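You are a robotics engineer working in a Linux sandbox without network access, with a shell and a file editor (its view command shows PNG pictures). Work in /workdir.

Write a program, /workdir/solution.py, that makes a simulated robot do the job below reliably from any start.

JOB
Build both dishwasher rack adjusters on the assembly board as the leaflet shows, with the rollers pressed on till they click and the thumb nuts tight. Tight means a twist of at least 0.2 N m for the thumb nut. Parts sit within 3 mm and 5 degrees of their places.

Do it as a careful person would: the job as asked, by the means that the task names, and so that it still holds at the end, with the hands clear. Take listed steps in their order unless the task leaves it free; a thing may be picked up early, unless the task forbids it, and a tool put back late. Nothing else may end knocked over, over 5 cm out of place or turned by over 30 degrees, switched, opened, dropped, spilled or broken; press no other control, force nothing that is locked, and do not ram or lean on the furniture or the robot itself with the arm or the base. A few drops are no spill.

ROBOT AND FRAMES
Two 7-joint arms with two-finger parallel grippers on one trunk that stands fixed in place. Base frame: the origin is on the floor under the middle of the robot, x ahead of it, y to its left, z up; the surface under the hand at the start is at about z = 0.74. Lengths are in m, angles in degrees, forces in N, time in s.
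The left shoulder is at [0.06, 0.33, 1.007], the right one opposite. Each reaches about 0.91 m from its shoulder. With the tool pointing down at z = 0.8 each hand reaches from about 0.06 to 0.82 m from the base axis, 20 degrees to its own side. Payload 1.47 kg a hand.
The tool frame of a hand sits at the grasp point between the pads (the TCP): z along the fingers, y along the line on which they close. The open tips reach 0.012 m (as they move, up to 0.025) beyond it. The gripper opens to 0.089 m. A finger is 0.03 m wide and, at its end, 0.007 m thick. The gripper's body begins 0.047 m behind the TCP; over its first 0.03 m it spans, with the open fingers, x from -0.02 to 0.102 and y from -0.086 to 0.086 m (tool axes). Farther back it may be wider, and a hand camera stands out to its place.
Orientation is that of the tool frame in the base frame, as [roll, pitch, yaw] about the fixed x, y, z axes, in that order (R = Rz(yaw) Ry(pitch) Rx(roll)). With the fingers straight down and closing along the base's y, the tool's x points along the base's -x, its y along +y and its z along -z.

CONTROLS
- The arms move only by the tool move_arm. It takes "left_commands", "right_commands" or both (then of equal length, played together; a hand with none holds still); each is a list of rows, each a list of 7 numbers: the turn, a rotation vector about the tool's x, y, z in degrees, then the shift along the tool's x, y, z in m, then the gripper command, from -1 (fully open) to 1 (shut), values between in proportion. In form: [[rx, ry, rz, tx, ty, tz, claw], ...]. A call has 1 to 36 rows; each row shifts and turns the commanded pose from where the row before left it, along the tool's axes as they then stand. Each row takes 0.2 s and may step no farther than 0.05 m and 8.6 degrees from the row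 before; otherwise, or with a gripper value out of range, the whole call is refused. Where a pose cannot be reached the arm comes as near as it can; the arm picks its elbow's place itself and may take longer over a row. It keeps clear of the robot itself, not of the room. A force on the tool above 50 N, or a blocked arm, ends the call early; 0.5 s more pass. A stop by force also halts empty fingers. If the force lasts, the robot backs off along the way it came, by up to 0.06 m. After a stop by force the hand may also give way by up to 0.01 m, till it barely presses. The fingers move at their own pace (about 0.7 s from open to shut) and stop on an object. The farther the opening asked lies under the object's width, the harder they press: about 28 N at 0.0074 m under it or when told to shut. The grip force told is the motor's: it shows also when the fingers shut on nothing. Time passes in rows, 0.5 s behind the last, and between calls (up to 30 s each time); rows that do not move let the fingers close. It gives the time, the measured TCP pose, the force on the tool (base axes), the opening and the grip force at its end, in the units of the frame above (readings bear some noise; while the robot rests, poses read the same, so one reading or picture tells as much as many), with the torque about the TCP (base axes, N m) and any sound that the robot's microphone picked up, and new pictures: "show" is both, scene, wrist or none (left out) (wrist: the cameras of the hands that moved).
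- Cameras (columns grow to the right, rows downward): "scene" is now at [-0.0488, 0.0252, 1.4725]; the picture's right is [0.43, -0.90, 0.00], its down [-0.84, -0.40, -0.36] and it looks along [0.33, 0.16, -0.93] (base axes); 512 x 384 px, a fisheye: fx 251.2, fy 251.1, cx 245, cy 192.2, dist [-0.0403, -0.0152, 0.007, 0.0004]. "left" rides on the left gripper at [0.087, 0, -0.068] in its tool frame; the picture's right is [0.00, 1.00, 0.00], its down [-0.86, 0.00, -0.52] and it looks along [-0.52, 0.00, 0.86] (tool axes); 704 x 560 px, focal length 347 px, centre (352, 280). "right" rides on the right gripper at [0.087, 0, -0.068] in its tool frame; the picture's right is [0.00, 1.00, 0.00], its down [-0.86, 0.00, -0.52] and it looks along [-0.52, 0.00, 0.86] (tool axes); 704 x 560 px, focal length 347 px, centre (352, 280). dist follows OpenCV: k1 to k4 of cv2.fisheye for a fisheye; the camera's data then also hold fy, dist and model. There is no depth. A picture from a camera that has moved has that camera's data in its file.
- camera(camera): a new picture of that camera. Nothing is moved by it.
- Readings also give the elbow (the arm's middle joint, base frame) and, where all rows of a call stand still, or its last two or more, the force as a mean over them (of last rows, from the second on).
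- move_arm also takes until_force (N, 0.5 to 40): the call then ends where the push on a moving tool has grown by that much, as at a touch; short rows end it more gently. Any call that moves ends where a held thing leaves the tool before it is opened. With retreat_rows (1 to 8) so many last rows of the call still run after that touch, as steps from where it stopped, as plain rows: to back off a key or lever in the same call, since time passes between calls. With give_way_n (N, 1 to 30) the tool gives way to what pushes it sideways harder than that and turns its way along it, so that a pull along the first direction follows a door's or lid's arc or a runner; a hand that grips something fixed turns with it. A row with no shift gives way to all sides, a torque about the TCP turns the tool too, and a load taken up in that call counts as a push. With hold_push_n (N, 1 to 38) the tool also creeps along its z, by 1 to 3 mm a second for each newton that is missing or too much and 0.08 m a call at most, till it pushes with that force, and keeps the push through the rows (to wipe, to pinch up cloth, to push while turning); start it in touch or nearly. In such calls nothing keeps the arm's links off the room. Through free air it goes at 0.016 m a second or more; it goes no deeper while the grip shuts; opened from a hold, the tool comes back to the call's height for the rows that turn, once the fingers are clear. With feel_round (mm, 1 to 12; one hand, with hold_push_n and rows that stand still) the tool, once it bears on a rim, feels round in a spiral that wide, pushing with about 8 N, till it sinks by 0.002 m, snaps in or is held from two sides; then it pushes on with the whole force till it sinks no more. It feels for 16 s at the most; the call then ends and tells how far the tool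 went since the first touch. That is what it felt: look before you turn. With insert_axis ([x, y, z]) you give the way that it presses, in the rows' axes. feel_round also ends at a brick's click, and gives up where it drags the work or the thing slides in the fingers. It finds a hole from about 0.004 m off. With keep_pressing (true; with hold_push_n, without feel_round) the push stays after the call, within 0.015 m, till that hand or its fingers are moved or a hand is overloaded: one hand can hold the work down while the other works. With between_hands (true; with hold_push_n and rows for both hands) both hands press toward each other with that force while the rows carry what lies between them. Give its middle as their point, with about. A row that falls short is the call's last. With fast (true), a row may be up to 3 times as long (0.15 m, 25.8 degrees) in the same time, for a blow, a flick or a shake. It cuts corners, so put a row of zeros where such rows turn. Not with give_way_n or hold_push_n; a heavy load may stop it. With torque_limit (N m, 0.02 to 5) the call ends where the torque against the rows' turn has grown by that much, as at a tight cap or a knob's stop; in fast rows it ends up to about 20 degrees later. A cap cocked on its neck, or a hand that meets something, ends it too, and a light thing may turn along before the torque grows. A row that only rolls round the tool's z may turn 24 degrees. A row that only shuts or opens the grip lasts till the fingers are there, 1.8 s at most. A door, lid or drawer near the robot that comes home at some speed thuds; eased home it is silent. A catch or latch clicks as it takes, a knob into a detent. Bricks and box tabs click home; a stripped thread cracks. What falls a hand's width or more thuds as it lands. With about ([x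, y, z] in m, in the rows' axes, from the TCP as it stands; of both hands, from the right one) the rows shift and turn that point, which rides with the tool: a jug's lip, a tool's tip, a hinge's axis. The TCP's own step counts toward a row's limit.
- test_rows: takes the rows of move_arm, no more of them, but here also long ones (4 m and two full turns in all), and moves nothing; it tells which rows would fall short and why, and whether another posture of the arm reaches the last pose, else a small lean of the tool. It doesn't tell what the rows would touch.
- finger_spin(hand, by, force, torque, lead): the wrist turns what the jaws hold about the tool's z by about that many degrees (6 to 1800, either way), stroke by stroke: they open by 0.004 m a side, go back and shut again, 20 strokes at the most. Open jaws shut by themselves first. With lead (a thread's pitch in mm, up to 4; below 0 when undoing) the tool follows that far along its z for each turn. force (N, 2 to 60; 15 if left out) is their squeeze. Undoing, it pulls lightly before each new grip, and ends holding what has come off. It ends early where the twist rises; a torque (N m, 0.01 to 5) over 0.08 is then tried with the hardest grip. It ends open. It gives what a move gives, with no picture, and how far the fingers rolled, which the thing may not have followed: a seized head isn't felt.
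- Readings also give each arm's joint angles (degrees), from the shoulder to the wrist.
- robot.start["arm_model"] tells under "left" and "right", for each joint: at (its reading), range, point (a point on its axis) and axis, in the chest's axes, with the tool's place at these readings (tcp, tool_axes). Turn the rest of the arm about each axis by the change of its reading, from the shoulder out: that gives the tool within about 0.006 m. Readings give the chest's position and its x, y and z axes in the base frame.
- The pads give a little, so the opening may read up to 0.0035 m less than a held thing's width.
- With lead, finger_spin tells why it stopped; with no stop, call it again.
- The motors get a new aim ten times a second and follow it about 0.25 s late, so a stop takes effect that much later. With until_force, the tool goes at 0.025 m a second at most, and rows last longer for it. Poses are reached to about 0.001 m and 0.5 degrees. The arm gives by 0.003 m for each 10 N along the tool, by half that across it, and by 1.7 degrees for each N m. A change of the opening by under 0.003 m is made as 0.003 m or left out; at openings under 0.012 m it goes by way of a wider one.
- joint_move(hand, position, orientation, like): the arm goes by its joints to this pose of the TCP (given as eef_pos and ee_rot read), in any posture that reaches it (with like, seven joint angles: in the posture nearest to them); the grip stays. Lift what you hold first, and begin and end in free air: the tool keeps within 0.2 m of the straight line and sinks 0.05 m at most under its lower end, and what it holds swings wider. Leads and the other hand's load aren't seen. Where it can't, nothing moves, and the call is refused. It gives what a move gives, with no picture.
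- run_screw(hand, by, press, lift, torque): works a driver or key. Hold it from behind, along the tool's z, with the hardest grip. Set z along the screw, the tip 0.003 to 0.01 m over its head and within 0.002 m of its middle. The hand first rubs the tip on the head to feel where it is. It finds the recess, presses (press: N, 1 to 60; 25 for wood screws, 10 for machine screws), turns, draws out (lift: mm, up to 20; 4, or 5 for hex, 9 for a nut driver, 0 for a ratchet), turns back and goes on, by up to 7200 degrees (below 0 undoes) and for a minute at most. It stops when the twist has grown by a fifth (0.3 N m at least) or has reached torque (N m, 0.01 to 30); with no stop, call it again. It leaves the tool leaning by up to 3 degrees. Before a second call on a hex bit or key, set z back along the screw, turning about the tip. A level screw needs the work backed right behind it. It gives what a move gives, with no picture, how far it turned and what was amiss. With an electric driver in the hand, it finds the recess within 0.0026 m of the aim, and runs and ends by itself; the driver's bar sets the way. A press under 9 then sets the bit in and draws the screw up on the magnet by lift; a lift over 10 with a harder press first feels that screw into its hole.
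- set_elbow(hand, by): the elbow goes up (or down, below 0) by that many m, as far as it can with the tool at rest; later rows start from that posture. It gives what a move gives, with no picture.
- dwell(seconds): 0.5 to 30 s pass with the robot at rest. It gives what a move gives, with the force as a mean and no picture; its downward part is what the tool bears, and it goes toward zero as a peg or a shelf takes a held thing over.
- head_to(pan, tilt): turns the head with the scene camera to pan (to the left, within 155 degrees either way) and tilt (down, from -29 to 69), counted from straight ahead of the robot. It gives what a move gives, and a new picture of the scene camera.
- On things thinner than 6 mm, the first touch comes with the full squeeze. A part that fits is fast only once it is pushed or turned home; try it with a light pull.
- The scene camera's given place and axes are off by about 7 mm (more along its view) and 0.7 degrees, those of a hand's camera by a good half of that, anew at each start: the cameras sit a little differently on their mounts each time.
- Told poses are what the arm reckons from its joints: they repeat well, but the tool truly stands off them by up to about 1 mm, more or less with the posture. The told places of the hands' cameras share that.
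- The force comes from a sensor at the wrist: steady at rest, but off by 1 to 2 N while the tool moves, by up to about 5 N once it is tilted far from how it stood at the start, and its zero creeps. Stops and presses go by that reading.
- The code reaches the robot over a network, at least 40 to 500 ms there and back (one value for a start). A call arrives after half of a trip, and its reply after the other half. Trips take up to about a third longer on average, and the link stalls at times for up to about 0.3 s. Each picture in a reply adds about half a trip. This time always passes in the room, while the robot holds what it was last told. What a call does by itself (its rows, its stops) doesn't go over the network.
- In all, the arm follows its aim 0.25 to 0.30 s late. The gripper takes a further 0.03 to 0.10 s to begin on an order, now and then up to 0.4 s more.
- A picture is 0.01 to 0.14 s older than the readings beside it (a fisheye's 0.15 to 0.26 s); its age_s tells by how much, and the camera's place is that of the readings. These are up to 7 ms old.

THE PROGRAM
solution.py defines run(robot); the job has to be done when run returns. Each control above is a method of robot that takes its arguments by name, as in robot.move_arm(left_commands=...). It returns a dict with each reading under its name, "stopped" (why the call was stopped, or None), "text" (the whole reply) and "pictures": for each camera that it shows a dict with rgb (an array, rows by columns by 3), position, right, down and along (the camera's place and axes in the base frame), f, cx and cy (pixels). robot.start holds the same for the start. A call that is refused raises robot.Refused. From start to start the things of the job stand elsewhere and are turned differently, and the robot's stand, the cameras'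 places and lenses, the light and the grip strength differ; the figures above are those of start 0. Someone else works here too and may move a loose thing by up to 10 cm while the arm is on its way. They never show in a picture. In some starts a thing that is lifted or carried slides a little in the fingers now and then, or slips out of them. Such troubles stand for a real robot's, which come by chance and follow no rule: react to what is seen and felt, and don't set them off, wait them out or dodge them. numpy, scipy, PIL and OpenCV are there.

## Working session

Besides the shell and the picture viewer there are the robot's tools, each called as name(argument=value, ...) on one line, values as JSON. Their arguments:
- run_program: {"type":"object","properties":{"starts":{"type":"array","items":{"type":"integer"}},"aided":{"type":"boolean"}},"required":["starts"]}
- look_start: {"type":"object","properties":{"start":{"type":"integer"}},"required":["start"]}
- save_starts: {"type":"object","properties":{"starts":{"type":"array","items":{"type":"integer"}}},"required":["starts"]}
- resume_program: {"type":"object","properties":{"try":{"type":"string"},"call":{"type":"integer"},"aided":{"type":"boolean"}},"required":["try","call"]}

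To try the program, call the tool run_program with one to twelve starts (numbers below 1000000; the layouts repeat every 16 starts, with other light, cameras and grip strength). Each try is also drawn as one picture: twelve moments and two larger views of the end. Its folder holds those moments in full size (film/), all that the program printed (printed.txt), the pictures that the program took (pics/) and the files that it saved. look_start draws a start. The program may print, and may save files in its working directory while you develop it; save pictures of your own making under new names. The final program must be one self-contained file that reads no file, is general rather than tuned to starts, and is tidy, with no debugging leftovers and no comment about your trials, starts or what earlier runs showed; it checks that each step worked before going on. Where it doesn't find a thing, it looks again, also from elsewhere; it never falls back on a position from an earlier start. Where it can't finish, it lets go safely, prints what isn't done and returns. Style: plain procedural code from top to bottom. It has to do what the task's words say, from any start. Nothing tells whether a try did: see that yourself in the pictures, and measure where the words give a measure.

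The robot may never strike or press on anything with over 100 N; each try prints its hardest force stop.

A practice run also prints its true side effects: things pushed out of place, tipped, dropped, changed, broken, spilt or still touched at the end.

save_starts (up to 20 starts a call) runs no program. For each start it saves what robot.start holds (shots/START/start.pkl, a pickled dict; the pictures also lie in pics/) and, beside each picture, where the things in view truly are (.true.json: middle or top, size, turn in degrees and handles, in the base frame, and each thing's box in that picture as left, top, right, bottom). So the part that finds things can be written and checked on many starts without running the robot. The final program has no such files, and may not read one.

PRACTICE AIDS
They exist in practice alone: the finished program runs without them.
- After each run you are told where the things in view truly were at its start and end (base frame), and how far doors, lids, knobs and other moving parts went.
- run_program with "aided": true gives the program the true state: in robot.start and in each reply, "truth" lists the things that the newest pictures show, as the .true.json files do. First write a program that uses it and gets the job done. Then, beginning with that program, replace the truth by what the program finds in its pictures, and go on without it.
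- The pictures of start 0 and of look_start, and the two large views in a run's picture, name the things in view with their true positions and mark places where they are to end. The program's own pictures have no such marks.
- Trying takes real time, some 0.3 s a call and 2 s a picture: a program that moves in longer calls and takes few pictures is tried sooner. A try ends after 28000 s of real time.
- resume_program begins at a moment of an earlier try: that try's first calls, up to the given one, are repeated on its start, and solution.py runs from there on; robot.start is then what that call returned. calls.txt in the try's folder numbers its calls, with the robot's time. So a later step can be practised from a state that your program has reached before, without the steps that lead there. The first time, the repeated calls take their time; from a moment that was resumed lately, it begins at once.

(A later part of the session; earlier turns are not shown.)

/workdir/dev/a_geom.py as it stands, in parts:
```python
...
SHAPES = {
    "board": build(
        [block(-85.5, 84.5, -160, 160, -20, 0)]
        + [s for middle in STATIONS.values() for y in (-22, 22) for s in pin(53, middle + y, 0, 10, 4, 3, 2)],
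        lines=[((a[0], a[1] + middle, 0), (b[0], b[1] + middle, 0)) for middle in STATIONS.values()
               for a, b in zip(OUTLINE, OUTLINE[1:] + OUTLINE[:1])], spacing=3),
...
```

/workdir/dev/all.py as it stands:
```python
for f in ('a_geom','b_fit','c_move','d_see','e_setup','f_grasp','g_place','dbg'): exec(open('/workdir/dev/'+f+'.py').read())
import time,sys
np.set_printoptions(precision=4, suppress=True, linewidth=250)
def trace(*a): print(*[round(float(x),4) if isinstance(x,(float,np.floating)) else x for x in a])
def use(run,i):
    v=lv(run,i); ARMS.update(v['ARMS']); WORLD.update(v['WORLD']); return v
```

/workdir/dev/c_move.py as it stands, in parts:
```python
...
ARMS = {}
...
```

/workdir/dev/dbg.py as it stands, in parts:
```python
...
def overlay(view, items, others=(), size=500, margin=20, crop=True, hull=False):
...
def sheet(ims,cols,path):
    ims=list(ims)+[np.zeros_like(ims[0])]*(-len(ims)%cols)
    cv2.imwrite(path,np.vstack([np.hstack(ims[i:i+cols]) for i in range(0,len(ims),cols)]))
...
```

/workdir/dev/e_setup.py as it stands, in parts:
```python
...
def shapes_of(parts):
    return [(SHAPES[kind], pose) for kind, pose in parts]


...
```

run_program(starts=[0,1,2,3,4,5,7,8,10,11,13,14])

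```text
start 0: the program ran to its end; ended at 993 s after 586 calls; force stops 0; side effects: adj nut1 is still touched; picture: runs/018_start0/film.png
truly, at the start (base frame, m): assembly board middle [0.692, 0.014, 0.755], turned -90.0 degrees; adjuster carrier middle [0.736, 0.324, 0.762], turned -90.0 degrees; toothed slider middle [0.696, 0.4, 0.751], turned -90.0 degrees; ratchet pawl middle [0.72, 0.243, 0.751], turned -90.0 degrees; button spring middle [0.666, 0.24, 0.749], turned -90.0 degrees; adjuster button middle [0.618, 0.24, 0.752], turned -90.0 degrees; adjuster cover middle [0.582, 0.336, 0.752], turned -90.0 degrees; adjuster carrier middle [0.736, -0.296, 0.762], turned -90.0 degrees; toothed slider middle [0.696, -0.22, 0.751], turned -90.0 degrees; ratchet pawl middle [0.72, -0.376, 0.751], turned -90.0 degrees; button spring middle [0.666, -0.38, 0.749], turned -90.0 degrees; adjuster button middle [0.618, -0.38, 0.752], turned -90.0 degrees; adjuster cover middle [0.582, -0.284, 0.752], turned -90.0 degrees; rail roller middle [0.616, 0.404, 0.752], turned -90.0 degrees; thumb nut middle [0.571, 0.234, 0.756], turned -90.0 degrees; rail roller middle [0.537, 0.422, 0.752], turned -111.0 degrees
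truly, at the end (base frame, m): assembly board middle [0.688, 0.015, 0.755], turned -89.0 degrees; adjuster carrier middle [0.688, 0.095, 0.778], turned -91.0 degrees; adjuster button middle [0.651, 0.082, 0.784], turned -92.0 degrees; adjuster cover middle [0.672, 0.095, 0.788], turned -91.0 degrees; adjuster carrier middle [0.689, -0.062, 0.778], turned -91.0 degrees; adjuster button middle [0.653, -0.074, 0.784], turned -91.0 degrees; adjuster cover middle [0.674, -0.061, 0.788], turned -91.0 degrees; rail roller middle [0.739, 0.144, 0.774], turned -142.0 degrees; thumb nut middle [0.712, 0.081, 0.796], turned -131.0 degrees; rail roller middle [0.738, 0.044, 0.774], turned -152.0 degrees; thumb nut middle [0.627, 0.082, 0.796], turned -130.0 degrees; rail roller middle [0.741, -0.013, 0.774], turned -51.0 degrees; thumb nut middle [0.714, -0.077, 0.796], turned -131.0 degrees; rail roller middle [0.739, -0.113, 0.774], turned -40.0 degrees; thumb nut middle [0.63, -0.081, 0.808], turned -90.0 degrees; green parts tray middle [0.666, 0.324, 0.747], turned -90.0 degrees
Traceback (most recent call last):
  File "solution.py", line 1248, in run
    _run(robot)
    ~~~~^^^^^^^
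  File "solution.py", line 1183, in run
    work(robot)
    ~~~~^^^^^^^
  File "solution.py", line 1194, in work
    install(robot, hand, kind, seat)
    ~~~~~~~^^^^^^^^^^^^^^^^^^^^^^^^^
  File "solution.py", line 1126, in install
    raise RuntimeError("stuck")
RuntimeError: stuck

start 1: the program ran to its end; ended at 913 s after 480 calls; force stops 0; side effects: none; picture: runs/018_start1/film.png
truly, at the start (base frame, m): assembly board middle [0.727, -0.092, 0.755], turned -90.0 degrees; adjuster carrier middle [0.771, 0.218, 0.762], turned -90.0 degrees; toothed slider middle [0.731, 0.294, 0.751], turned -90.0 degrees; ratchet pawl middle [0.755, 0.137, 0.751], turned -90.0 degrees; button spring middle [0.701, 0.134, 0.749], turned -90.0 degrees; adjuster button middle [0.653, 0.134, 0.752], turned -90.0 degrees; adjuster cover middle [0.617, 0.23, 0.752], turned -90.0 degrees; adjuster carrier middle [0.771, -0.402, 0.762], turned -90.0 degrees; toothed slider middle [0.731, -0.326, 0.751], turned -90.0 degrees; ratchet pawl middle [0.755, -0.482, 0.751], turned -90.0 degrees; button spring middle [0.701, -0.486, 0.749], turned -90.0 degrees; adjuster button middle [0.653, -0.486, 0.752], turned -90.0 degrees; adjuster cover middle [0.617, -0.39, 0.752], turned -90.0 degrees; rail roller middle [0.651, 0.298, 0.752], turned -90.0 degrees; thumb nut middle [0.606, 0.128, 0.756], turned -90.0 degrees; rail roller middle [0.586, 0.298, 0.752], turned -90.0 degrees
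truly, at the end (base frame, m): assembly board middle [0.722, -0.089, 0.755], turned -88.0 degrees; adjuster carrier middle [0.72, -0.009, 0.778], turned -90.0 degrees; adjuster button middle [0.684, -0.021, 0.784], turned -89.0 degrees; adjuster cover middle [0.705, -0.008, 0.788], turned -90.0 degrees; adjuster carrier middle [0.725, -0.166, 0.778], turned -89.0 degrees; toothed slider middle [0.713, -0.153, 0.772], turned -89.0 degrees; ratchet pawl middle [0.639, -0.44, 0.751], turned -179.0 degrees; button spring middle [0.701, -0.486, 0.749], turned -90.0 degrees; adjuster button middle [0.653, -0.486, 0.752], turned -90.0 degrees; adjuster cover middle [0.617, -0.39, 0.752], turned -90.0 degrees; rail roller middle [0.771, 0.041, 0.774], turned -119.0 degrees; thumb nut middle [0.745, -0.023, 0.796], turned -144.0 degrees; rail roller middle [0.771, -0.059, 0.774], turned -129.0 degrees; thumb nut middle [0.66, -0.022, 0.796], turned -135.0 degrees; rail roller middle [0.775, -0.115, 0.774], turned -48.0 degrees; thumb nut middle [0.606, -0.492, 0.756], turned -90.0 degrees
Traceback (most recent call last):
  File "solution.py", line 1248, in run
    _run(robot)
    ~~~~^^^^^^^
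  File "solution.py", line 1183, in run
    work(robot)
    ~~~~^^^^^^^
  File "solution.py", line 1194, in work
    install(robot, hand, kind, seat)
    ~~~~~~~^^^^^^^^^^^^^^^^^^^^^^^^^
  File "solution.py", line 1121, in install
    raise RuntimeError("lost")
RuntimeError: lost

start 2: the program ran to its end; ended at 316 s after 188 calls; force stops 0; side effects: none; picture: runs/018_start2/film.png
truly, at the start (base frame, m): assembly board middle [0.692, 0.014, 0.755], turned -90.0 degrees; adjuster carrier middle [0.736, 0.337, 0.762], turned -89.0 degrees; toothed slider middle [0.695, 0.412, 0.751], turned -89.0 degrees; ratchet pawl middle [0.722, 0.256, 0.751], turned -89.0 degrees; button spring middle [0.668, 0.252, 0.749], turned -89.0 degrees; adjuster button middle [0.62, 0.251, 0.752], turned -89.0 degrees; adjuster cover middle [0.582, 0.347, 0.752], turned -89.0 degrees; adjuster carrier middle [0.736, -0.303, 0.762], turned -91.0 degrees; toothed slider middle [0.697, -0.226, 0.751], turned -91.0 degrees; ratchet pawl middle [0.719, -0.383, 0.751], turned -91.0 degrees; button spring middle [0.665, -0.385, 0.749], turned -91.0 degrees; adjuster button middle [0.617, -0.385, 0.752], turned -91.0 degrees; adjuster cover middle [0.582, -0.288, 0.752], turned -91.0 degrees; rail roller middle [0.615, 0.415, 0.752], turned -89.0 degrees; thumb nut middle [0.573, 0.245, 0.756], turned -89.0 degrees; rail roller middle [0.55, 0.414, 0.752], turned -89.0 degrees
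truly, at the end (base frame, m): assembly board middle [0.692, 0.014, 0.755], turned -90.0 degrees; adjuster carrier middle [0.692, 0.092, 0.778], turned -90.0 degrees; toothed slider middle [0.695, 0.412, 0.751], turned -89.0 degrees; adjuster cover middle [0.582, 0.347, 0.752], turned -89.0 degrees; adjuster carrier middle [0.691, -0.064, 0.778], turned -90.0 degrees; toothed slider middle [0.697, -0.226, 0.751], turned -91.0 degrees; ratchet pawl middle [0.719, -0.383, 0.751], turned -91.0 degrees; button spring middle [0.665, -0.385, 0.749], turned -91.0 degrees; adjuster button middle [0.617, -0.385, 0.752], turned -91.0 degrees; adjuster cover middle [0.582, -0.288, 0.752], turned -91.0 degrees; rail roller middle [0.743, 0.143, 0.774], turned -137.0 degrees; rail roller middle [0.743, 0.043, 0.774], turned -139.0 degrees; thumb nut middle [0.533, -0.408, 0.756], turned -124.0 degrees; thumb nut middle [0.533, -0.355, 0.756], turned -91.0 degrees; teal parts tray middle [0.666, -0.302, 0.747], turned -91.0 degrees; green parts tray middle [0.666, 0.336, 0.747], turned -89.0 degrees
Traceback (most recent call last):
  File "solution.py", line 1248, in run
    _run(robot)
    ~~~~^^^^^^^
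  File "solution.py", line 1183, in run
    work(robot)
    ~~~~^^^^^^^
  File "solution.py", line 1194, in work
    install(robot, hand, kind, seat)
    ~~~~~~~^^^^^^^^^^^^^^^^^^^^^^^^^
  File "solution.py", line 1112, in install
    raise RuntimeError("no %s for the %s adjuster is to be had" % (kind, hand))
RuntimeError: no slider for the left adjuster is to be had

start 3: the program ran to its end; ended at 114 s after 67 calls; force stops 0; side effects: none; picture: runs/018_start3/film.png
truly, at the start (base frame, m): assembly board middle [0.692, 0.014, 0.755], turned -90.0 degrees; adjuster carrier middle [0.736, 0.324, 0.762], turned -90.0 degrees; toothed slider middle [0.696, 0.4, 0.751], turned -90.0 degrees; ratchet pawl middle [0.72, 0.243, 0.751], turned -90.0 degrees; button spring middle [0.666, 0.24, 0.749], turned -90.0 degrees; adjuster button middle [0.618, 0.24, 0.752], turned -90.0 degrees; adjuster cover middle [0.582, 0.336, 0.752], turned -90.0 degrees; adjuster carrier middle [0.736, -0.296, 0.762], turned -90.0 degrees; toothed slider middle [0.696, -0.22, 0.751], turned -90.0 degrees; ratchet pawl middle [0.72, -0.376, 0.751], turned -90.0 degrees; button spring middle [0.666, -0.38, 0.749], turned -90.0 degrees; adjuster button middle [0.626, -0.402, 0.752], turned -172.0 degrees; adjuster cover middle [0.582, -0.284, 0.752], turned -90.0 degrees; rail roller middle [0.616, 0.404, 0.752], turned -90.0 degrees; thumb nut middle [0.571, 0.234, 0.756], turned -90.0 degrees; rail roller middle [0.551, 0.404, 0.752], turned -90.0 degrees
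truly, at the end (base frame, m): assembly board middle [0.692, 0.014, 0.755], turned -90.0 degrees; adjuster carrier middle [0.737, 0.332, 0.762], turned -80.0 degrees; toothed slider middle [0.696, 0.4, 0.751], turned -90.0 degrees; ratchet pawl middle [0.72, 0.243, 0.751], turned -90.0 degrees; button spring middle [0.666, 0.24, 0.749], turned -90.0 degrees; adjuster button middle [0.618, 0.24, 0.752], turned -90.0 degrees; adjuster cover middle [0.582, 0.336, 0.752], turned -90.0 degrees; adjuster carrier middle [0.736, -0.296, 0.762], turned -90.0 degrees; toothed slider middle [0.696, -0.22, 0.751], turned -90.0 degrees; ratchet pawl middle [0.72, -0.376, 0.751], turned -90.0 degrees; button spring middle [0.666, -0.38, 0.749], turned -90.0 degrees; adjuster button middle [0.626, -0.402, 0.752], turned -172.0 degrees; adjuster cover middle [0.582, -0.284, 0.752], turned -90.0 degrees; rail roller middle [0.616, 0.404, 0.752], turned -90.0 degrees; thumb nut middle [0.571, 0.234, 0.756], turned -90.0 degrees; rail roller middle [0.551, 0.404, 0.752], turned -90.0 degrees
Traceback (most recent call last):
  File "solution.py", line 1248, in run
    _run(robot)
    ~~~~^^^^^^^
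  File "solution.py", line 1183, in run
    work(robot)
    ~~~~^^^^^^^
  File "solution.py", line 1194, in work
    install(robot, hand, kind, seat)
    ~~~~~~~^^^^^^^^^^^^^^^^^^^^^^^^^
  File "solution.py", line 1121, in install
    raise RuntimeError("lost")
RuntimeError: lost

start 4: the program ran to its end; ended at 1025 s after 593 calls; force stops 0; side effects: adj nut1 is still touched; picture: runs/018_start4/film.png
truly, at the start (base frame, m): assembly board middle [0.692, 0.014, 0.755], turned -90.0 degrees; adjuster carrier middle [0.736, 0.324, 0.762], turned -90.0 degrees; toothed slider middle [0.696, 0.4, 0.751], turned -90.0 degrees; ratchet pawl middle [0.72, 0.243, 0.751], turned -90.0 degrees; button spring middle [0.666, 0.24, 0.749], turned -90.0 degrees; adjuster button middle [0.618, 0.24, 0.752], turned -90.0 degrees; adjuster cover middle [0.582, 0.336, 0.752], turned -90.0 degrees; adjuster carrier middle [0.736, -0.296, 0.762], turned -90.0 degrees; toothed slider middle [0.696, -0.22, 0.751], turned -90.0 degrees; ratchet pawl middle [0.72, -0.376, 0.751], turned -90.0 degrees; button spring middle [0.527, -0.404, 0.749], turned -68.0 degrees; adjuster button middle [0.618, -0.38, 0.752], turned -90.0 degrees; adjuster cover middle [0.582, -0.284, 0.752], turned -90.0 degrees; rail roller middle [0.616, 0.404, 0.752], turned -90.0 degrees; thumb nut middle [0.571, 0.234, 0.756], turned -90.0 degrees; rail roller middle [0.551, 0.404, 0.752], turned -90.0 degrees
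truly, at the end (base frame, m): assembly board middle [0.688, 0.016, 0.755], turned -89.0 degrees; adjuster carrier middle [0.686, 0.095, 0.778], turned -90.0 degrees; button spring middle [0.65, 0.083, 0.77], turned -80.0 degrees; adjuster button middle [0.649, 0.082, 0.784], turned -90.0 degrees; adjuster cover middle [0.671, 0.095, 0.788], turned -90.0 degrees; adjuster carrier middle [0.689, -0.061, 0.778], turned -90.0 degrees; adjuster button middle [0.653, -0.073, 0.784], turned -91.0 degrees; adjuster cover middle [0.673, -0.061, 0.788], turned -91.0 degrees; rail roller middle [0.737, 0.144, 0.774], turned -139.0 degrees; thumb nut middle [0.711, 0.081, 0.796], turned -132.0 degrees; rail roller middle [0.737, 0.044, 0.774], turned -141.0 degrees; thumb nut middle [0.626, 0.081, 0.796], turned -131.0 degrees; rail roller middle [0.741, -0.012, 0.774], turned -50.0 degrees; thumb nut middle [0.714, -0.075, 0.796], turned -134.0 degrees; rail roller middle [0.74, -0.112, 0.774], turned -41.0 degrees; thumb nut middle [0.63, -0.08, 0.808], turned -90.0 degrees
Traceback (most recent call last):
  File "solution.py", line 1248, in run
    _run(robot)
    ~~~~^^^^^^^
  File "solution.py", line 1183, in run
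    work(robot)
    ~~~~^^^^^^^
  File "solution.py", line 1194, in work
    install(robot, hand, kind, seat)
    ~~~~~~~^^^^^^^^^^^^^^^^^^^^^^^^^
  File "solution.py", line 1126, in install
    raise RuntimeError("stuck")
RuntimeError: stuck

start 5: the program ran to its end; ended at 680 s after 345 calls; force stops 0; side effects: none; picture: runs/018_start5/film.png
truly, at the start (base frame, m): assembly board middle [0.727, -0.021, 0.755], turned -90.0 degrees; adjuster carrier middle [0.771, 0.288, 0.762], turned -90.0 degrees; toothed slider middle [0.731, 0.364, 0.751], turned -90.0 degrees; ratchet pawl middle [0.755, 0.208, 0.751], turned -90.0 degrees; button spring middle [0.701, 0.204, 0.749], turned -90.0 degrees; adjuster button middle [0.653, 0.204, 0.752], turned -90.0 degrees; adjuster cover middle [0.617, 0.3, 0.752], turned -90.0 degrees; adjuster carrier middle [0.771, -0.331, 0.762], turned -90.0 degrees; toothed slider middle [0.731, -0.255, 0.751], turned -90.0 degrees; ratchet pawl middle [0.755, -0.412, 0.751], turned -90.0 degrees; button spring middle [0.701, -0.415, 0.749], turned -90.0 degrees; adjuster button middle [0.653, -0.415, 0.752], turned -90.0 degrees; adjuster cover middle [0.617, -0.319, 0.752], turned -90.0 degrees; rail roller middle [0.651, 0.368, 0.752], turned -90.0 degrees; rail roller middle [0.586, 0.368, 0.752], turned -90.0 degrees; rail roller middle [0.651, -0.251, 0.752], turned -90.0 degrees
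truly, at the end (base frame, m): assembly board middle [0.721, -0.018, 0.755], turned -88.0 degrees; adjuster carrier middle [0.717, 0.058, 0.778], turned -86.0 degrees; adjuster cover middle [0.702, 0.058, 0.788], turned -86.0 degrees; adjuster carrier middle [0.724, -0.096, 0.778], turned -87.0 degrees; toothed slider middle [0.731, -0.255, 0.751], turned -90.0 degrees; button spring middle [0.701, -0.415, 0.749], turned -90.0 degrees; adjuster button middle [0.653, -0.415, 0.752], turned -90.0 degrees; adjuster cover middle [0.617, -0.319, 0.752], turned -90.0 degrees; rail roller middle [0.772, 0.012, 0.774], turned -117.0 degrees; thumb nut middle [0.743, 0.046, 0.796], turned -147.0 degrees; rail roller middle [0.765, 0.112, 0.774], turned -116.0 degrees; rail roller middle [0.772, -0.043, 0.774], turned -47.0 degrees; thumb nut middle [0.603, -0.439, 0.756], turned -147.0 degrees; rail roller middle [0.777, -0.143, 0.774], turned -58.0 degrees; thumb nut middle [0.569, -0.387, 0.756], turned -90.0 degrees; teal parts tray middle [0.701, -0.331, 0.747], turned -90.0 degrees
Traceback (most recent call last):
  File "solution.py", line 1248, in run
    _run(robot)
    ~~~~^^^^^^^
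  File "solution.py", line 1183, in run
    work(robot)
    ~~~~^^^^^^^
  File "solution.py", line 1194, in work
    install(robot, hand, kind, seat)
    ~~~~~~~^^^^^^^^^^^^^^^^^^^^^^^^^
  File "solution.py", line 1132, in install
    raise RuntimeError("nut not tight")
RuntimeError: nut not tight

start 7: the program ran to its end; ended at 743 s after 376 calls; force stops 0; side effects: adj nut1 is still touched; picture: runs/018_start7/film.png
truly, at the start (base frame, m): assembly board middle [0.692, 0.085, 0.755], turned -90.0 degrees; adjuster carrier middle [0.742, 0.394, 0.762], turned -90.0 degrees; toothed slider middle [0.703, 0.47, 0.751], turned -90.0 degrees; ratchet pawl middle [0.726, 0.313, 0.751], turned -90.0 degrees; button spring middle [0.672, 0.31, 0.749], turned -90.0 degrees; adjuster button middle [0.624, 0.31, 0.752], turned -90.0 degrees; adjuster cover middle [0.588, 0.407, 0.752], turned -90.0 degrees; adjuster carrier middle [0.741, -0.224, 0.762], turned -88.0 degrees; toothed slider middle [0.699, -0.15, 0.751], turned -88.0 degrees; ratchet pawl middle [0.822, -0.322, 0.751], turned -136.0 degrees; button spring middle [0.67, -0.325, 0.749], turned -28.0 degrees; adjuster button middle [0.625, -0.312, 0.752], turned -88.0 degrees; adjuster cover middle [0.587, -0.217, 0.752], turned -88.0 degrees; rail roller middle [0.623, 0.474, 0.752], turned -90.0 degrees; thumb nut middle [0.577, 0.305, 0.756], turned -90.0 degrees; rail roller middle [0.558, 0.475, 0.752], turned -90.0 degrees
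truly, at the end (base frame, m): assembly board middle [0.692, 0.085, 0.755], turned -90.0 degrees; adjuster carrier middle [0.693, 0.165, 0.778], turned -92.0 degrees; adjuster button middle [0.656, 0.153, 0.784], turned -92.0 degrees; adjuster cover middle [0.677, 0.166, 0.788], turned -92.0 degrees; adjuster carrier middle [0.692, 0.007, 0.778], turned -89.0 degrees; toothed slider middle [0.699, -0.15, 0.751], turned -88.0 degrees; button spring middle [0.67, -0.325, 0.749], turned -28.0 degrees; adjuster button middle [0.625, -0.312, 0.752], turned -88.0 degrees; adjuster cover middle [0.587, -0.217, 0.752], turned -88.0 degrees; rail roller middle [0.745, 0.214, 0.774], turned -141.0 degrees; thumb nut middle [0.717, 0.15, 0.796], turned -134.0 degrees; rail roller middle [0.742, 0.114, 0.774], turned -153.0 degrees; thumb nut middle [0.633, 0.146, 0.808], turned -90.0 degrees; rail roller middle [0.742, 0.058, 0.774], turned -46.0 degrees; thumb nut middle [0.578, -0.319, 0.756], turned -88.0 degrees; rail roller middle [0.744, -0.042, 0.774], turned -59.0 degrees
Traceback (most recent call last):
  File "solution.py", line 1248, in run
    _run(robot)
    ~~~~^^^^^^^
  File "solution.py", line 1183, in run
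    work(robot)
    ~~~~^^^^^^^
  File "solution.py", line 1194, in work
    install(robot, hand, kind, seat)
    ~~~~~~~^^^^^^^^^^^^^^^^^^^^^^^^^
  File "solution.py", line 1126, in install
    raise RuntimeError("stuck")
RuntimeError: stuck

start 8: the program ran to its end; ended at 443 s after 268 calls; force stops 0; side effects: none; picture: runs/018_start8/film.png
truly, at the start (base frame, m): assembly board middle [0.692, 0.085, 0.755], turned -90.0 degrees; adjuster carrier middle [0.745, 0.404, 0.762], turned -90.0 degrees; toothed slider middle [0.705, 0.48, 0.751], turned -90.0 degrees; ratchet pawl middle [0.728, 0.324, 0.751], turned -90.0 degrees; button spring middle [0.674, 0.321, 0.749], turned -90.0 degrees; adjuster button middle [0.626, 0.321, 0.752], turned -90.0 degrees; adjuster cover middle [0.591, 0.417, 0.752], turned -90.0 degrees; adjuster carrier middle [0.736, -0.225, 0.762], turned -90.0 degrees; toothed slider middle [0.696, -0.149, 0.751], turned -90.0 degrees; ratchet pawl middle [0.72, -0.306, 0.751], turned -90.0 degrees; button spring middle [0.666, -0.309, 0.749], turned -90.0 degrees; adjuster button middle [0.618, -0.309, 0.752], turned -90.0 degrees; adjuster cover middle [0.582, -0.213, 0.752], turned -90.0 degrees; rail roller middle [0.625, 0.485, 0.752], turned -90.0 degrees; thumb nut middle [0.579, 0.315, 0.756], turned -90.0 degrees; rail roller middle [0.56, 0.485, 0.752], turned -90.0 degrees
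truly, at the end (base frame, m): assembly board middle [0.692, 0.085, 0.755], turned -90.0 degrees; adjuster carrier middle [0.691, 0.164, 0.778], turned -91.0 degrees; toothed slider middle [0.68, 0.177, 0.772], turned -90.0 degrees; adjuster button middle [0.626, 0.321, 0.752], turned -90.0 degrees; adjuster cover middle [0.591, 0.417, 0.752], turned -90.0 degrees; adjuster carrier middle [0.691, 0.007, 0.778], turned -90.0 degrees; toothed slider middle [0.696, -0.149, 0.751], turned -90.0 degrees; ratchet pawl middle [0.72, -0.306, 0.751], turned -90.0 degrees; button spring middle [0.666, -0.309, 0.749], turned -90.0 degrees; adjuster button middle [0.618, -0.309, 0.752], turned -90.0 degrees; adjuster cover middle [0.582, -0.213, 0.752], turned -90.0 degrees; rail roller middle [0.743, 0.213, 0.774], turned -141.0 degrees; thumb nut middle [0.579, 0.315, 0.756], turned -90.0 degrees; thumb nut middle [0.542, 0.349, 0.756], turned -90.0 degrees; thumb nut middle [0.559, -0.334, 0.756], turned 157.0 degrees; thumb nut middle [0.534, -0.281, 0.756], turned -90.0 degrees
Traceback (most recent call last):
  File "solution.py", line 1248, in run
    _run(robot)
    ~~~~^^^^^^^
  File "solution.py", line 1183, in run
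    work(robot)
    ~~~~^^^^^^^
  File "solution.py", line 1194, in work
    install(robot, hand, kind, seat)
    ~~~~~~~^^^^^^^^^^^^^^^^^^^^^^^^^
  File "solution.py", line 1112, in install
    raise RuntimeError("no %s for the %s adjuster is to be had" % (kind, hand))
RuntimeError: no pawl for the left adjuster is to be had

start 10: the program ran to its end; ended at 147 s after 85 calls; force stops 0; side effects: none; picture: runs/018_start10/film.png
truly, at the start (base frame, m): assembly board middle [0.692, 0.156, 0.755], turned -90.0 degrees; adjuster carrier middle [0.743, 0.47, 0.762], turned -92.0 degrees; toothed slider middle [0.705, 0.547, 0.751], turned -92.0 degrees; ratchet pawl middle [0.724, 0.39, 0.751], turned -92.0 degrees; button spring middle [0.67, 0.388, 0.749], turned -92.0 degrees; adjuster button middle [0.622, 0.39, 0.752], turned -92.0 degrees; adjuster cover middle [0.589, 0.487, 0.752], turned -92.0 degrees; adjuster carrier middle [0.736, -0.154, 0.762], turned -90.0 degrees; toothed slider middle [0.696, -0.078, 0.751], turned -90.0 degrees; ratchet pawl middle [0.72, -0.235, 0.751], turned -90.0 degrees; button spring middle [0.666, -0.238, 0.749], turned -90.0 degrees; adjuster button middle [0.618, -0.238, 0.752], turned -90.0 degrees; adjuster cover middle [0.582, -0.142, 0.752], turned -90.0 degrees; rail roller middle [0.626, 0.554, 0.752], turned -92.0 degrees; thumb nut middle [0.575, 0.386, 0.756], turned -92.0 degrees; rail roller middle [0.561, 0.556, 0.752], turned -92.0 degrees
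truly, at the end (base frame, m): assembly board middle [0.692, 0.156, 0.755], turned -90.0 degrees; adjuster carrier middle [0.692, 0.233, 0.778], turned -90.0 degrees; toothed slider middle [0.706, 0.545, 0.751], turned -92.0 degrees; ratchet pawl middle [0.724, 0.388, 0.751], turned -92.0 degrees; button spring middle [0.67, 0.387, 0.749], turned -92.0 degrees; adjuster button middle [0.622, 0.389, 0.752], turned -92.0 degrees; adjuster cover middle [0.59, 0.486, 0.752], turned -92.0 degrees; adjuster carrier middle [0.693, 0.085, 0.784], turned -79.0 degrees; toothed slider middle [0.696, -0.078, 0.751], turned -90.0 degrees; ratchet pawl middle [0.72, -0.235, 0.751], turned -90.0 degrees; button spring middle [0.666, -0.238, 0.749], turned -90.0 degrees; adjuster button middle [0.618, -0.238, 0.752], turned -90.0 degrees; adjuster cover middle [0.582, -0.142, 0.752], turned -90.0 degrees; thumb nut middle [0.574, 0.385, 0.756], turned -92.0 degrees; thumb nut middle [0.539, 0.42, 0.756], turned -92.0 degrees; rail roller middle [0.616, -0.074, 0.752], turned -90.0 degrees
Traceback (most recent call last):
  File "solution.py", line 1248, in run
    _run(robot)
    ~~~~^^^^^^^
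  File "solution.py", line 1183, in run
    work(robot)
    ~~~~^^^^^^^
  File "solution.py", line 1194, in work
    install(robot, hand, kind, seat)
    ~~~~~~~^^^^^^^^^^^^^^^^^^^^^^^^^
  File "solution.py", line 1121, in install
    raise RuntimeError("lost")
RuntimeError: lost

start 11: the program ran to its end; ended at 856 s after 436 calls; force stops 0; side effects: none; picture: runs/018_start11/film.png
truly, at the start (base frame, m): assembly board middle [0.692, -0.057, 0.755], turned -90.0 degrees; adjuster carrier middle [0.736, 0.253, 0.762], turned -90.0 degrees; toothed slider middle [0.696, 0.329, 0.751], turned -90.0 degrees; ratchet pawl middle [0.72, 0.172, 0.751], turned -90.0 degrees; button spring middle [0.666, 0.169, 0.749], turned -90.0 degrees; adjuster button middle [0.618, 0.169, 0.752], turned -90.0 degrees; adjuster cover middle [0.582, 0.265, 0.752], turned -90.0 degrees; adjuster carrier middle [0.736, -0.366, 0.762], turned -90.0 degrees; toothed slider middle [0.696, -0.291, 0.751], turned -90.0 degrees; ratchet pawl middle [0.72, -0.447, 0.751], turned -90.0 degrees; button spring middle [0.664, -0.472, 0.749], turned -89.0 degrees; adjuster button middle [0.618, -0.45, 0.752], turned -90.0 degrees; adjuster cover middle [0.582, -0.354, 0.752], turned -90.0 degrees; rail roller middle [0.616, 0.333, 0.752], turned -90.0 degrees; thumb nut middle [0.571, 0.163, 0.756], turned -90.0 degrees; rail roller middle [0.551, 0.333, 0.752], turned -90.0 degrees
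truly, at the end (base frame, m): assembly board middle [0.694, -0.057, 0.755], turned -91.0 degrees; adjuster carrier middle [0.694, 0.021, 0.778], turned -92.0 degrees; adjuster button middle [0.658, 0.009, 0.784], turned -91.0 degrees; adjuster cover middle [0.679, 0.021, 0.788], turned -92.0 degrees; adjuster carrier middle [0.693, -0.135, 0.778], turned -90.0 degrees; toothed slider middle [0.681, -0.279, 0.753], turned 55.0 degrees; ratchet pawl middle [0.72, -0.447, 0.751], turned -90.0 degrees; button spring middle [0.664, -0.472, 0.749], turned -89.0 degrees; adjuster button middle [0.618, -0.45, 0.752], turned -90.0 degrees; adjuster cover middle [0.582, -0.354, 0.752], turned -90.0 degrees; rail roller middle [0.747, 0.07, 0.774], turned -132.0 degrees; thumb nut middle [0.719, 0.007, 0.796], turned -159.0 degrees; rail roller middle [0.744, -0.03, 0.774], turned -125.0 degrees; thumb nut middle [0.634, 0.009, 0.796], turned -136.0 degrees; rail roller middle [0.744, -0.185, 0.774], turned -41.0 degrees; thumb nut middle [0.571, -0.456, 0.756], turned -90.0 degrees
Traceback (most recent call last):
  File "solution.py", line 1248, in run
    _run(robot)
    ~~~~^^^^^^^
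  File "solution.py", line 1183, in run
    work(robot)
    ~~~~^^^^^^^
  File "solution.py", line 1194, in work
    install(robot, hand, kind, seat)
    ~~~~~~~^^^^^^^^^^^^^^^^^^^^^^^^^
  File "solution.py", line 1121, in install
    raise RuntimeError("lost")
RuntimeError: lost

start 13: the program ran to its end; ended at 1144 s after 653 calls; force stops 0; side effects: none; picture: runs/018_start13/film.png
truly, at the start (base frame, m): assembly board middle [0.692, 0.014, 0.755], turned -90.0 degrees; adjuster carrier middle [0.736, 0.324, 0.762], turned -90.0 degrees; toothed slider middle [0.696, 0.4, 0.751], turned -90.0 degrees; ratchet pawl middle [0.72, 0.243, 0.751], turned -90.0 degrees; button spring middle [0.666, 0.24, 0.749], turned -90.0 degrees; adjuster button middle [0.618, 0.24, 0.752], turned -90.0 degrees; adjuster cover middle [0.582, 0.336, 0.752], turned -90.0 degrees; adjuster carrier middle [0.736, -0.296, 0.762], turned -90.0 degrees; toothed slider middle [0.696, -0.22, 0.751], turned -90.0 degrees; ratchet pawl middle [0.72, -0.376, 0.751], turned -90.0 degrees; button spring middle [0.803, -0.397, 0.749], turned -43.0 degrees; adjuster button middle [0.618, -0.38, 0.752], turned -90.0 degrees; adjuster cover middle [0.582, -0.284, 0.752], turned -90.0 degrees; rail roller middle [0.616, 0.404, 0.752], turned -90.0 degrees; thumb nut middle [0.571, 0.234, 0.756], turned -90.0 degrees; rail roller middle [0.551, 0.404, 0.752], turned -90.0 degrees
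truly, at the end (base frame, m): assembly board middle [0.693, 0.014, 0.755], turned -90.0 degrees; adjuster carrier middle [0.693, 0.09, 0.778], turned -89.0 degrees; adjuster button middle [0.657, 0.077, 0.784], turned -91.0 degrees; adjuster cover middle [0.677, 0.089, 0.788], turned -88.0 degrees; adjuster carrier middle [0.694, -0.063, 0.778], turned -91.0 degrees; button spring middle [0.658, -0.074, 0.77], turned 33.0 degrees; adjuster cover middle [0.679, -0.062, 0.788], turned -91.0 degrees; rail roller middle [0.743, 0.141, 0.774], turned -138.0 degrees; thumb nut middle [0.718, 0.077, 0.796], turned -148.0 degrees; rail roller middle [0.745, 0.041, 0.774], turned -150.0 degrees; thumb nut middle [0.633, 0.075, 0.796], turned -149.0 degrees; rail roller middle [0.746, -0.014, 0.774], turned -51.0 degrees; thumb nut middle [0.634, -0.075, 0.796], turned -138.0 degrees; green parts tray middle [0.666, 0.324, 0.747], turned -90.0 degrees; teal parts tray middle [0.666, -0.296, 0.747], turned -90.0 degrees; red tea towel middle [0.685, -0.513, 0.76], its own corners [[0.568, -0.518, 0.741], [0.66, -0.553, 0.741], [0.814, -0.462, 0.741], [0.721, -0.543, 0.774]], 17% lying open

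start 14: the program ran to its end; ended at 1253 s after 641 calls; force stops 0; side effects: none; picture: runs/018_start14/film.png
truly, at the start (base frame, m): assembly board middle [0.692, -0.057, 0.755], turned -90.0 degrees; adjuster carrier middle [0.736, 0.253, 0.762], turned -90.0 degrees; toothed slider middle [0.696, 0.329, 0.751], turned -90.0 degrees; ratchet pawl middle [0.72, 0.172, 0.751], turned -90.0 degrees; button spring middle [0.666, 0.169, 0.749], turned -90.0 degrees; adjuster button middle [0.618, 0.169, 0.752], turned -90.0 degrees; adjuster cover middle [0.582, 0.265, 0.752], turned -90.0 degrees; adjuster carrier middle [0.736, -0.366, 0.762], turned -90.0 degrees; toothed slider middle [0.696, -0.291, 0.751], turned -90.0 degrees; ratchet pawl middle [0.72, -0.447, 0.751], turned -90.0 degrees; button spring middle [0.666, -0.45, 0.749], turned -90.0 degrees; adjuster button middle [0.624, -0.431, 0.752], turned -137.0 degrees; adjuster cover middle [0.582, -0.354, 0.752], turned -90.0 degrees; rail roller middle [0.616, 0.333, 0.752], turned -90.0 degrees; thumb nut middle [0.571, 0.163, 0.756], turned -90.0 degrees; rail roller middle [0.527, 0.351, 0.752], turned 10.0 degrees
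truly, at the end (base frame, m): assembly board middle [0.692, -0.054, 0.755], turned -90.0 degrees; adjuster carrier middle [0.692, 0.025, 0.778], turned -92.0 degrees; adjuster button middle [0.657, 0.013, 0.784], turned -93.0 degrees; adjuster cover middle [0.677, 0.025, 0.788], turned -92.0 degrees; adjuster carrier middle [0.692, -0.13, 0.778], turned -92.0 degrees; adjuster button middle [0.656, -0.142, 0.784], turned -140.0 degrees; adjuster cover middle [0.677, -0.13, 0.788], turned -91.0 degrees; rail roller middle [0.745, 0.074, 0.774], turned -131.0 degrees; thumb nut middle [0.717, 0.011, 0.796], turned -157.0 degrees; rail roller middle [0.742, -0.026, 0.774], turned -22.0 degrees; thumb nut middle [0.632, 0.013, 0.796], turned -134.0 degrees; rail roller middle [0.745, -0.082, 0.774], turned -121.0 degrees; thumb nut middle [0.717, -0.145, 0.796], turned -134.0 degrees; rail roller middle [0.742, -0.182, 0.774], turned -53.0 degrees; thumb nut middle [0.632, -0.142, 0.796], turned -134.0 degrees; green parts tray middle [0.666, 0.253, 0.747], turned -90.0 degrees
```

```bash
cd /workdir/runs; for s in 0 1 2 3 4 5 7 8 10 11 13 14; do echo "--- $s"; grep -E "!!|twists|lifted|arrived|shut" 018_start$s/trace.txt | grep -v "stopped in row" | awk '/shut/{g=$7} /twists/||/!!/{print}' | cut -c1-170; grep "shut" 018_start$s/trace.txt | head -1 | cut -c1-60; grep -v "steer" 018_start$s/trace.txt | grep -B7 Traceback | cut -c1-150; done
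```

```text
--- 0
547s c333 p70 twists False -0.002281 [0.12 0.26 0.28 0.24 0.18 0.17 0.16 0.07 0.17 0.28] 28.4
679s c395 p79 twists True 0.01189 [0.20 0.29 0.24 0.22 0.18 0.14 0.13 0.11 0.21 0.29] 27.7
943s c551 p108 twists True -0.01015 [0.06 0.15 0.26 0.28 0.25 0.18 0.16 0.14 0.07 0.16] 28
102s c58 p19 shut carrier 0.056 27.3 [-0.29 0.00 1.04] [-0.0
985s c581 p112 lower True [1.11 -0.26 5.49] [-0.40 0.60 0.30] []
986s c582 p112    settled [0.21 -0.56 5.29] [-0.28 0.49 0.01]
988s c583 p112   felt 2.8 [0.91 -0.16 5.39] [0.50 0.80 2.80]
990s c584 p112 lower True [0.81 -0.26 5.49] [-0.40 0.40 0.60] []
990s c585 p112    settled [-0.39 -0.46 5.49] [-0.41 0.36 0.48]
993s c586 p112   felt 3.25 [0.71 0.64 5.49] [0.40 0.80 3.40]
993s c586 p112 === stuck
993s c586 p112 Traceback (most recent call last):
--- 1
698s c374 p73 twists False 0.009014 [0.07 0.15 0.24 0.22 0.19 0.11 0.09 0.05 0.04 0.15] 27.8
850s c441 p82 twists True -0.01087 [0.05 0.21 0.28 0.31 0.25 0.22 0.18 0.15 0.09 0.20] 28.6
120s c58 p19 shut carrier 0.056 27.6 [-0.72 -0.85 0.60] [0.5
899s c471 p88 lower False [0.13 -0.36 0.53] [-0.20 -0.30 0.20] []
900s c472 p88 shut pawl 0.0139 27.6 [-0.26 -0.43 0.33] [0.13 -0.46 0.63] [-35.1, 61.6, 37.1, 66.3, -37.2, 53.1, 3.4]
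900s c473 p89 gripped 0.6642 [-0.28 0.14 -0.00] [0.00 -0.00 -0.07]
902s c474 p89 lifted 0.0139 [-0.20 -0.50 0.00]
904s c475 p89 !! move_arm stopped in row 7 (right hand): the held thing left the tool; the commanded pose is now the measured one []
904s c475 p89 arrived 0 [-0.40 -1.10 0.30]
904s c476 p90 === lost
913s c480 p92 Traceback (most recent call last):
--- 2
107s c58 p19 shut carrier 0.056 27.2 [0.07 0.09 0.22] [0.58 
310s c184 p41    settled [-0.08 -0.40 30.35] [0.37 0.66 2.08]
310s c184 p41 pressed snap [-0.08 -0.40 0.35] [0.37 0.66 2.08]
313s c187 p42   board 0.8612 [0.11 0.11 -0.15] -0.05353
313s c187 p42   station 0.9229 [-0.35 -1.74 -0.10] 1.474
313s c187 p42 placed roller 0.9123 [-0.26 -0.49 -0.68] [-0.17 0.01 0.00]
313s c187 p42 === begin left slider
316s c188 p42 plan slider inf None None
316s c188 p42 Traceback (most recent call last):
--- 3
103s c58 p19 shut carrier 0.0559 27.6 [0.01 -0.08 0.16] [-0.
103s c58 p19 shut carrier 0.0559 27.6 [0.01 -0.08 0.16] [-0.31 0.16 -0.14] [-29.7, 59.1, 44.4, 79.2, -49.5, 51.0, 26.5]
103s c59 p20 gripped 0.813 [-0.08 -0.96 0.02] [0.07 -0.00 0.07]
105s c60 p20 lifted 0.0496 [0.00 0.00 -0.10]
105s c61 p20 !! move_arm stopped in row 1 (left hand): the held thing left the tool; the commanded pose is now the measured one []
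105s c61 p20 arrived 0 [-0.20 0.30 3.30]
105s c62 p21 === lost
107s c63 p21 !! move_arm stopped in row 3 (left hand): the held thing left the tool; the commanded pose is now the measured one []
114s c67 p23 Traceback (most recent call last):
--- 4
565s c337 p70 twists True -0.03291 [0.11 0.26 0.33 0.26 0.25 0.22 0.15 0.13 0.14 0.25] 28.2
701s c400 p79 twists True -0.009056 [0.18 0.29 0.25 0.23 0.19 0.17 0.12 0.02 0.20 0.29] 27.9
976s c559 p108 twists True -0.01141 [0.10 0.13 0.11 0.13 0.25 0.31 0.30 0.21 0.16 0.16] 28.3
109s c58 p19 shut carrier 0.0561 27.7 [-0.77 0.33 0.47] [0.2
1017s c588 p112 lower True [-0.71 0.09 5.60] [-0.70 0.90 1.40] []
1018s c589 p112    settled [-0.71 0.19 5.60] [-0.79 0.55 1.59]
1020s c590 p112   felt 2.8 [0.39 0.89 5.50] [0.00 1.30 4.10]
1021s c591 p112 lower True [-0.01 0.59 5.50] [-0.40 0.90 1.60] []
1022s c592 p112    settled [-1.41 0.49 5.60] [-0.43 0.70 1.40]
1025s c593 p112   felt 3.25 [-0.31 0.49 5.70] [0.30 1.10 3.50]
1025s c593 p112 === stuck
1025s c593 p112 Traceback (most recent call last):
--- 5
679s c344 p71 twists False 0.0499 [0.18 0.11 -0.03 -0.03 -0.03 -0.03 -0.03 -0.03 -0.03 -0.03] 20.4
127s c58 p19 shut carrier 0.056 27.6 [0.12 -0.47 0.38] [0.40
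654s c331 p70   stroke 6.078 True [-2.64 -1.65 1.78] 0.05206 0.0253 [-1.67 -2.26 -0.36]
657s c333 p71   board 0.8857 [-1.17 1.05 0.01] 0.6252
657s c333 p71   station 0.7986 [-0.17 -0.11 0.03] 0.04678
657s c333 p71 nut 6.078 0.719 [0.0432 0.0053 -0.7990] [24.5, 56.7, 7.0, 58.6, -33.3, 57.6, 79.0]
670s c338 p71 !! move_arm stopped in row 3 (left hand): the held thing left the tool; the commanded pose is now the measured one []
671s c339 p71 !! move_arm stopped in row 3 (left hand): the held thing left the tool; the commanded pose is now the measured one []
679s c344 p71 twists False 0.0499 [0.18 0.11 -0.03 -0.03 -0.03 -0.03 -0.03 -0.03 -0.03 -0.03] 20.4
680s c345 p71 Traceback (most recent call last):
--- 7
682s c341 p70 twists True -0.009457 [0.10 0.24 0.32 0.26 0.22 0.17 0.15 0.13 0.11 0.22] 27.7
126s c58 p19 shut carrier 0.056 27.9 [0.52 0.20 0.03] [0.17 
734s c371 p74 lower True [-0.85 0.03 4.76] [0.60 -0.40 0.20] []
735s c372 p74    settled [-0.85 -0.17 4.76] [0.43 -0.24 0.33]
738s c373 p74   felt 2.8 [-0.45 0.33 4.76] [1.30 -0.20 2.80]
739s c374 p74 lower True [-0.55 0.33 4.76] [0.20 -0.50 1.00] []
740s c375 p74    settled [-1.65 -0.07 4.76] [0.41 -0.59 0.33]
743s c376 p74   felt 3.25 [-0.65 0.53 4.86] [1.70 -0.30 3.10]
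743s c376 p74 === stuck
743s c376 p74 Traceback (most recent call last):
--- 8
112s c58 p19 shut carrier 0.0559 27.5 [0.00 0.06 0.11] [0.14
408s c247 p59 survey left 1 [('cover', 0.5908, 0.4166, -1), ('pawl', 0.7357, 0.3178, -1), ('nut', 0.5792, 0.3148, 0), ('nut', 0.5425, 0.349, 0), ('but
408s c247 p59 plan pawl 1.59 8.5 10 -0.5889 -0.4567 0.024 0.02
420s c254 p62 survey left 1 [('cover', 0.5909, 0.4167, -1), ('pawl', 0.7359, 0.3176, -1), ('nut', 0.5794, 0.3151, 0), ('nut', 0.5425, 0.3493, 0), ('bu
420s c254 p62 plan pawl 1.59 8.5 10 -0.777 -0.4567 0.024 0.02
431s c261 p65 survey left 1 [('cover', 0.5908, 0.4164, -1), ('pawl', 0.7359, 0.3177, -1), ('nut', 0.5793, 0.3146, 0), ('nut', 0.5425, 0.3489, 0), ('bu
431s c261 p65 plan pawl 1.59 8.5 10 -0.9446 -0.4567 0.024 0.02
443s c268 p68 survey left 1 [('cover', 0.591, 0.4166, -1), ('pawl', 0.7356, 0.3175, -1), ('nut', 0.5794, 0.3149, 0), ('nut', 0.5427, 0.349, 0), ('butt
443s c268 p68 Traceback (most recent call last):
--- 10
106s c58 p19 shut carrier 0.0562 28 [0.11 0.09 1.26] [0.7021
132s c75 p23 lower False [-0.42 0.21 0.44] [-0.50 0.10 0.40] []
134s c76 p23 shut carrier 0.0562 27.8 [-0.43 0.18 0.34] [-0.52 0.21 0.34] [-13.9, 57.4, 40.4, 81.9, -58.9, 41.1, 48.3]
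134s c77 p24 gripped 0.8745 [0.32 0.46 0.09] [-0.07 -0.00 -0.07]
136s c78 p24 !! move_arm stopped in row 4 (right hand): the held thing left the tool; the commanded pose is now the measured one []
136s c78 p24 lifted 0.0269 [-0.20 0.10 0.20]
140s c79 p24 arrived 0.0055 [-1.50 0.41 5.06]
140s c80 p25 === lost
147s c85 p27 Traceback (most recent call last):
--- 11
674s c355 p71 twists True -0.0007624 [0.10 0.28 0.35 0.30 0.28 0.18 0.16 0.15 0.13 0.25] 27.9
825s c417 p80 twists True 0.00965 [0.13 0.13 0.28 0.32 0.24 0.22 0.22 0.16 0.02 0.21] 27.7
122s c58 p19 shut carrier 0.0559 27.8 [0.27 0.26 1.10] [-0.3
843s c427 p82 lower False [0.23 -0.55 0.04] [-0.70 0.80 -0.40] []
844s c428 p82 shut slider 0.0184 27.7 [-0.82 0.86 -0.03] [0.23 -0.55 0.34] [-29.1, 47.3, 40.3, 94.6, -43.2, 43.5, 30.0]
844s c429 p83 gripped 0.8204 [-0.03 0.68 0.00] [-0.00 -0.00 -0.56]
846s c430 p83 lifted 0.0184 [-1.00 0.80 -0.70]
848s c431 p83 !! move_arm stopped in row 5 (right hand): the held thing left the tool; the commanded pose is now the measured one []
848s c431 p83 arrived 0 [-1.00 0.30 -0.50]
848s c432 p84 === lost
856s c436 p86 Traceback (most recent call last):
--- 13
585s c358 p71 twists True -0.002497 [0.28 0.30 0.26 0.16 0.19 0.20 0.32 0.38 0.33 0.32] 27.6
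726s c426 p80 twists True 0.02035 [0.33 0.25 0.23 0.16 0.19 0.22 0.39 0.32 0.26 0.24] 28.4
997s c584 p109 twists True -0.01097 [0.12 0.09 0.26 0.34 0.33 0.29 0.26 0.16 0.14 0.12] 27.9
1133s c647 p118 twists True 0.0007909 [0.12 0.15 0.25 0.33 0.32 0.27 0.25 0.22 0.17 0.18] 27.7
103s c58 p19 shut carrier 0.0559 27.4 [-0.30 0.33 -0.04] [-0
--- 14
648s c352 p74 twists False 0.009606 [0.18 0.33 0.33 0.29 0.30 0.18 0.17 0.18 0.21 0.32] 28.2
796s c415 p83 twists True 0.02021 [0.01 0.19 0.27 0.24 0.23 0.17 0.16 0.08 0.05 0.20] 27.9
1094s c573 p112 twists True 0.01992 [0.10 0.20 0.31 0.21 0.23 0.18 0.16 0.09 0.06 0.22] 28.1
1241s c635 p121 twists True 0.01981 [0.04 0.20 0.27 0.29 0.22 0.23 0.16 0.14 0.12 0.23] 27.6
116s c58 p19 shut carrier 0.0559 28.1 [-0.17 0.17 0.28] [0.7
```

```bash
cd /workdir/runs; for s in 0 7; do tac 018_start$s/trace.txt | sed '/begin .* nut/q' | tac | head -22 | cut -c1-150; done; cd ../dev; python - <<'E'
exec(open('/workdir/dev/all.py').read())
ims=[]
for run,i in (('018_start0',112),('018_start4',112),('018_start7',74)):
    v=use(run,i); arm=ARMS[v['hand']]
    ims.append(overlay(v,[(SHAPES['carrier'],arm['station'])],shapes_of((k,arm['station']@s) for k,s in arm['built'][1:]),size=640,crop=False))
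sheet(ims,3,'/tmp/s.png')
E
```

```text
947s c555 p109 === begin right nut
947s c555 p109 plan nut 0 14.5 0 0 0 0.0358 0.0318
952s c558 p110 seen nut [0.06 -0.01 0.00] -2.144e-08
955s c560 p110   steer [-0.49 0.67 0.35] [-0.10 0.10 -0.10]
957s c561 p110 lower False [-0.31 -0.07 0.35] [-0.20 0.40 -0.10] []
958s c562 p110 shut nut 0.0261 28.2 [-0.20 0.47 0.17] [-0.01 -0.07 0.65] [-39.2, 22.7, 36.6, 126.3, -22.4, 37.6, 13.3]
958s c563 p111 gripped 0.8191 [-0.69 -0.87 -0.00] [-0.00 -0.01 0.00]
959s c564 p111 lifted 0.0261 [-0.20 0.70 -0.40]
963s c565 p111 arrived 0.0261 [-0.08 0.48 -0.45]
963s c566 p112   held nut 0.7419 [-0.06 0.04 0.03] [0.12 -0.68 -0.07]
963s c566 p112   board 0.8456 [0.68 0.53 -0.29] -0.07941
963s c566 p112   station 0.4757 [-1.34 0.86 0.03] -0.9539
964s c567 p112   steer [0.29 -0.34 -0.29] [0.26 -0.43 0.04]
965s c568 p112   steer [0.09 0.16 0.61] [0.06 -0.03 0.04]
967s c569 p112 lower True [0.21 -0.26 5.39] [-0.10 0.50 0.30] []
968s c570 p112    settled [0.21 -0.26 5.39] [-0.07 0.50 0.28]
970s c571 p112   felt 1 [0.91 0.14 5.49] [0.40 0.70 2.90]
972s c572 p112 lower True [0.71 0.04 5.49] [-0.4000 0.4000 0.8000] []
972s c573 p112    settled [-0.19 -0.26 5.49] [-0.19 0.50 0.35]
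975s c574 p112   felt 1.45 [1.11 -0.06 5.59] [0.60 1.00 2.70]
976s c575 p112 lower True [1.01 -0.16 5.59] [-0.6000 0.2000 0.8000] []
977s c576 p112    settled [0.11 -0.66 5.49] [-0.24 0.46 0.28]
687s c345 p71 === begin left nut
687s c345 p71 plan nut 0 14.5 0 0 0 0.0358 0.0318
694s c348 p72 seen nut [-0.42 0.35 0.00] 1.888e-08
697s c350 p72   steer [-0.85 0.22 -0.16] [-0.10 -0.30 0.20]
699s c351 p72 lower False [-0.15 0.38 0.26] [0.80 -0.30 0.00] []
701s c352 p72 shut nut 0.026 28.3 [0.69 -0.16 0.12] [-0.15 0.38 0.36] [-41.4, 25.3, 40.7, 124.7, -26.9, 38.7, 18.4]
701s c353 p73 gripped 0.7795 [0.26 0.70 -0.01] [0.01 -0.00 0.00]
703s c354 p73 lifted 0.026 [0.50 -0.10 0.00]
706s c355 p73 arrived 0.026 [0.64 -0.38 -0.39]
706s c356 p74   held nut 0.7526 [-0.06 -0.07 0.03] [0.11 0.48 -0.38]
706s c356 p74   board 0.85 [0.85 -0.71 -0.03] 0.1992
706s c356 p74   station 0.4844 [0.89 0.83 0.01] -1.134
708s c357 p74   steer [0.05 -1.23 0.04] [0.04 -0.04 -0.07]
710s c358 p74   steer [-0.45 -0.33 0.04] [0.04 -0.04 -0.07]
712s c359 p74 lower True [0.35 -0.07 4.86] [0.70 -0.40 0.50] []
713s c360 p74    settled [0.35 -0.07 4.86] [0.49 -0.40 0.31]
716s c361 p74   felt 1 [0.55 -0.67 4.66] [1.30 -0.40 2.70]
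717s c362 p74 lower True [0.15 -0.47 4.66] [0.40 -0.20 0.50] []
718s c363 p74    settled [-0.45 0.23 4.66] [0.39 -0.28 0.33]
721s c364 p74   felt 1.45 [0.45 -0.77 4.86] [1.20 -0.40 2.50]
723s c365 p74 lower True [0.25 -0.87 4.86] [0.30 -0.20 0.50] []
724s c366 p74    settled [-1.35 -0.27 4.86] [0.38 -0.28 0.31]
```

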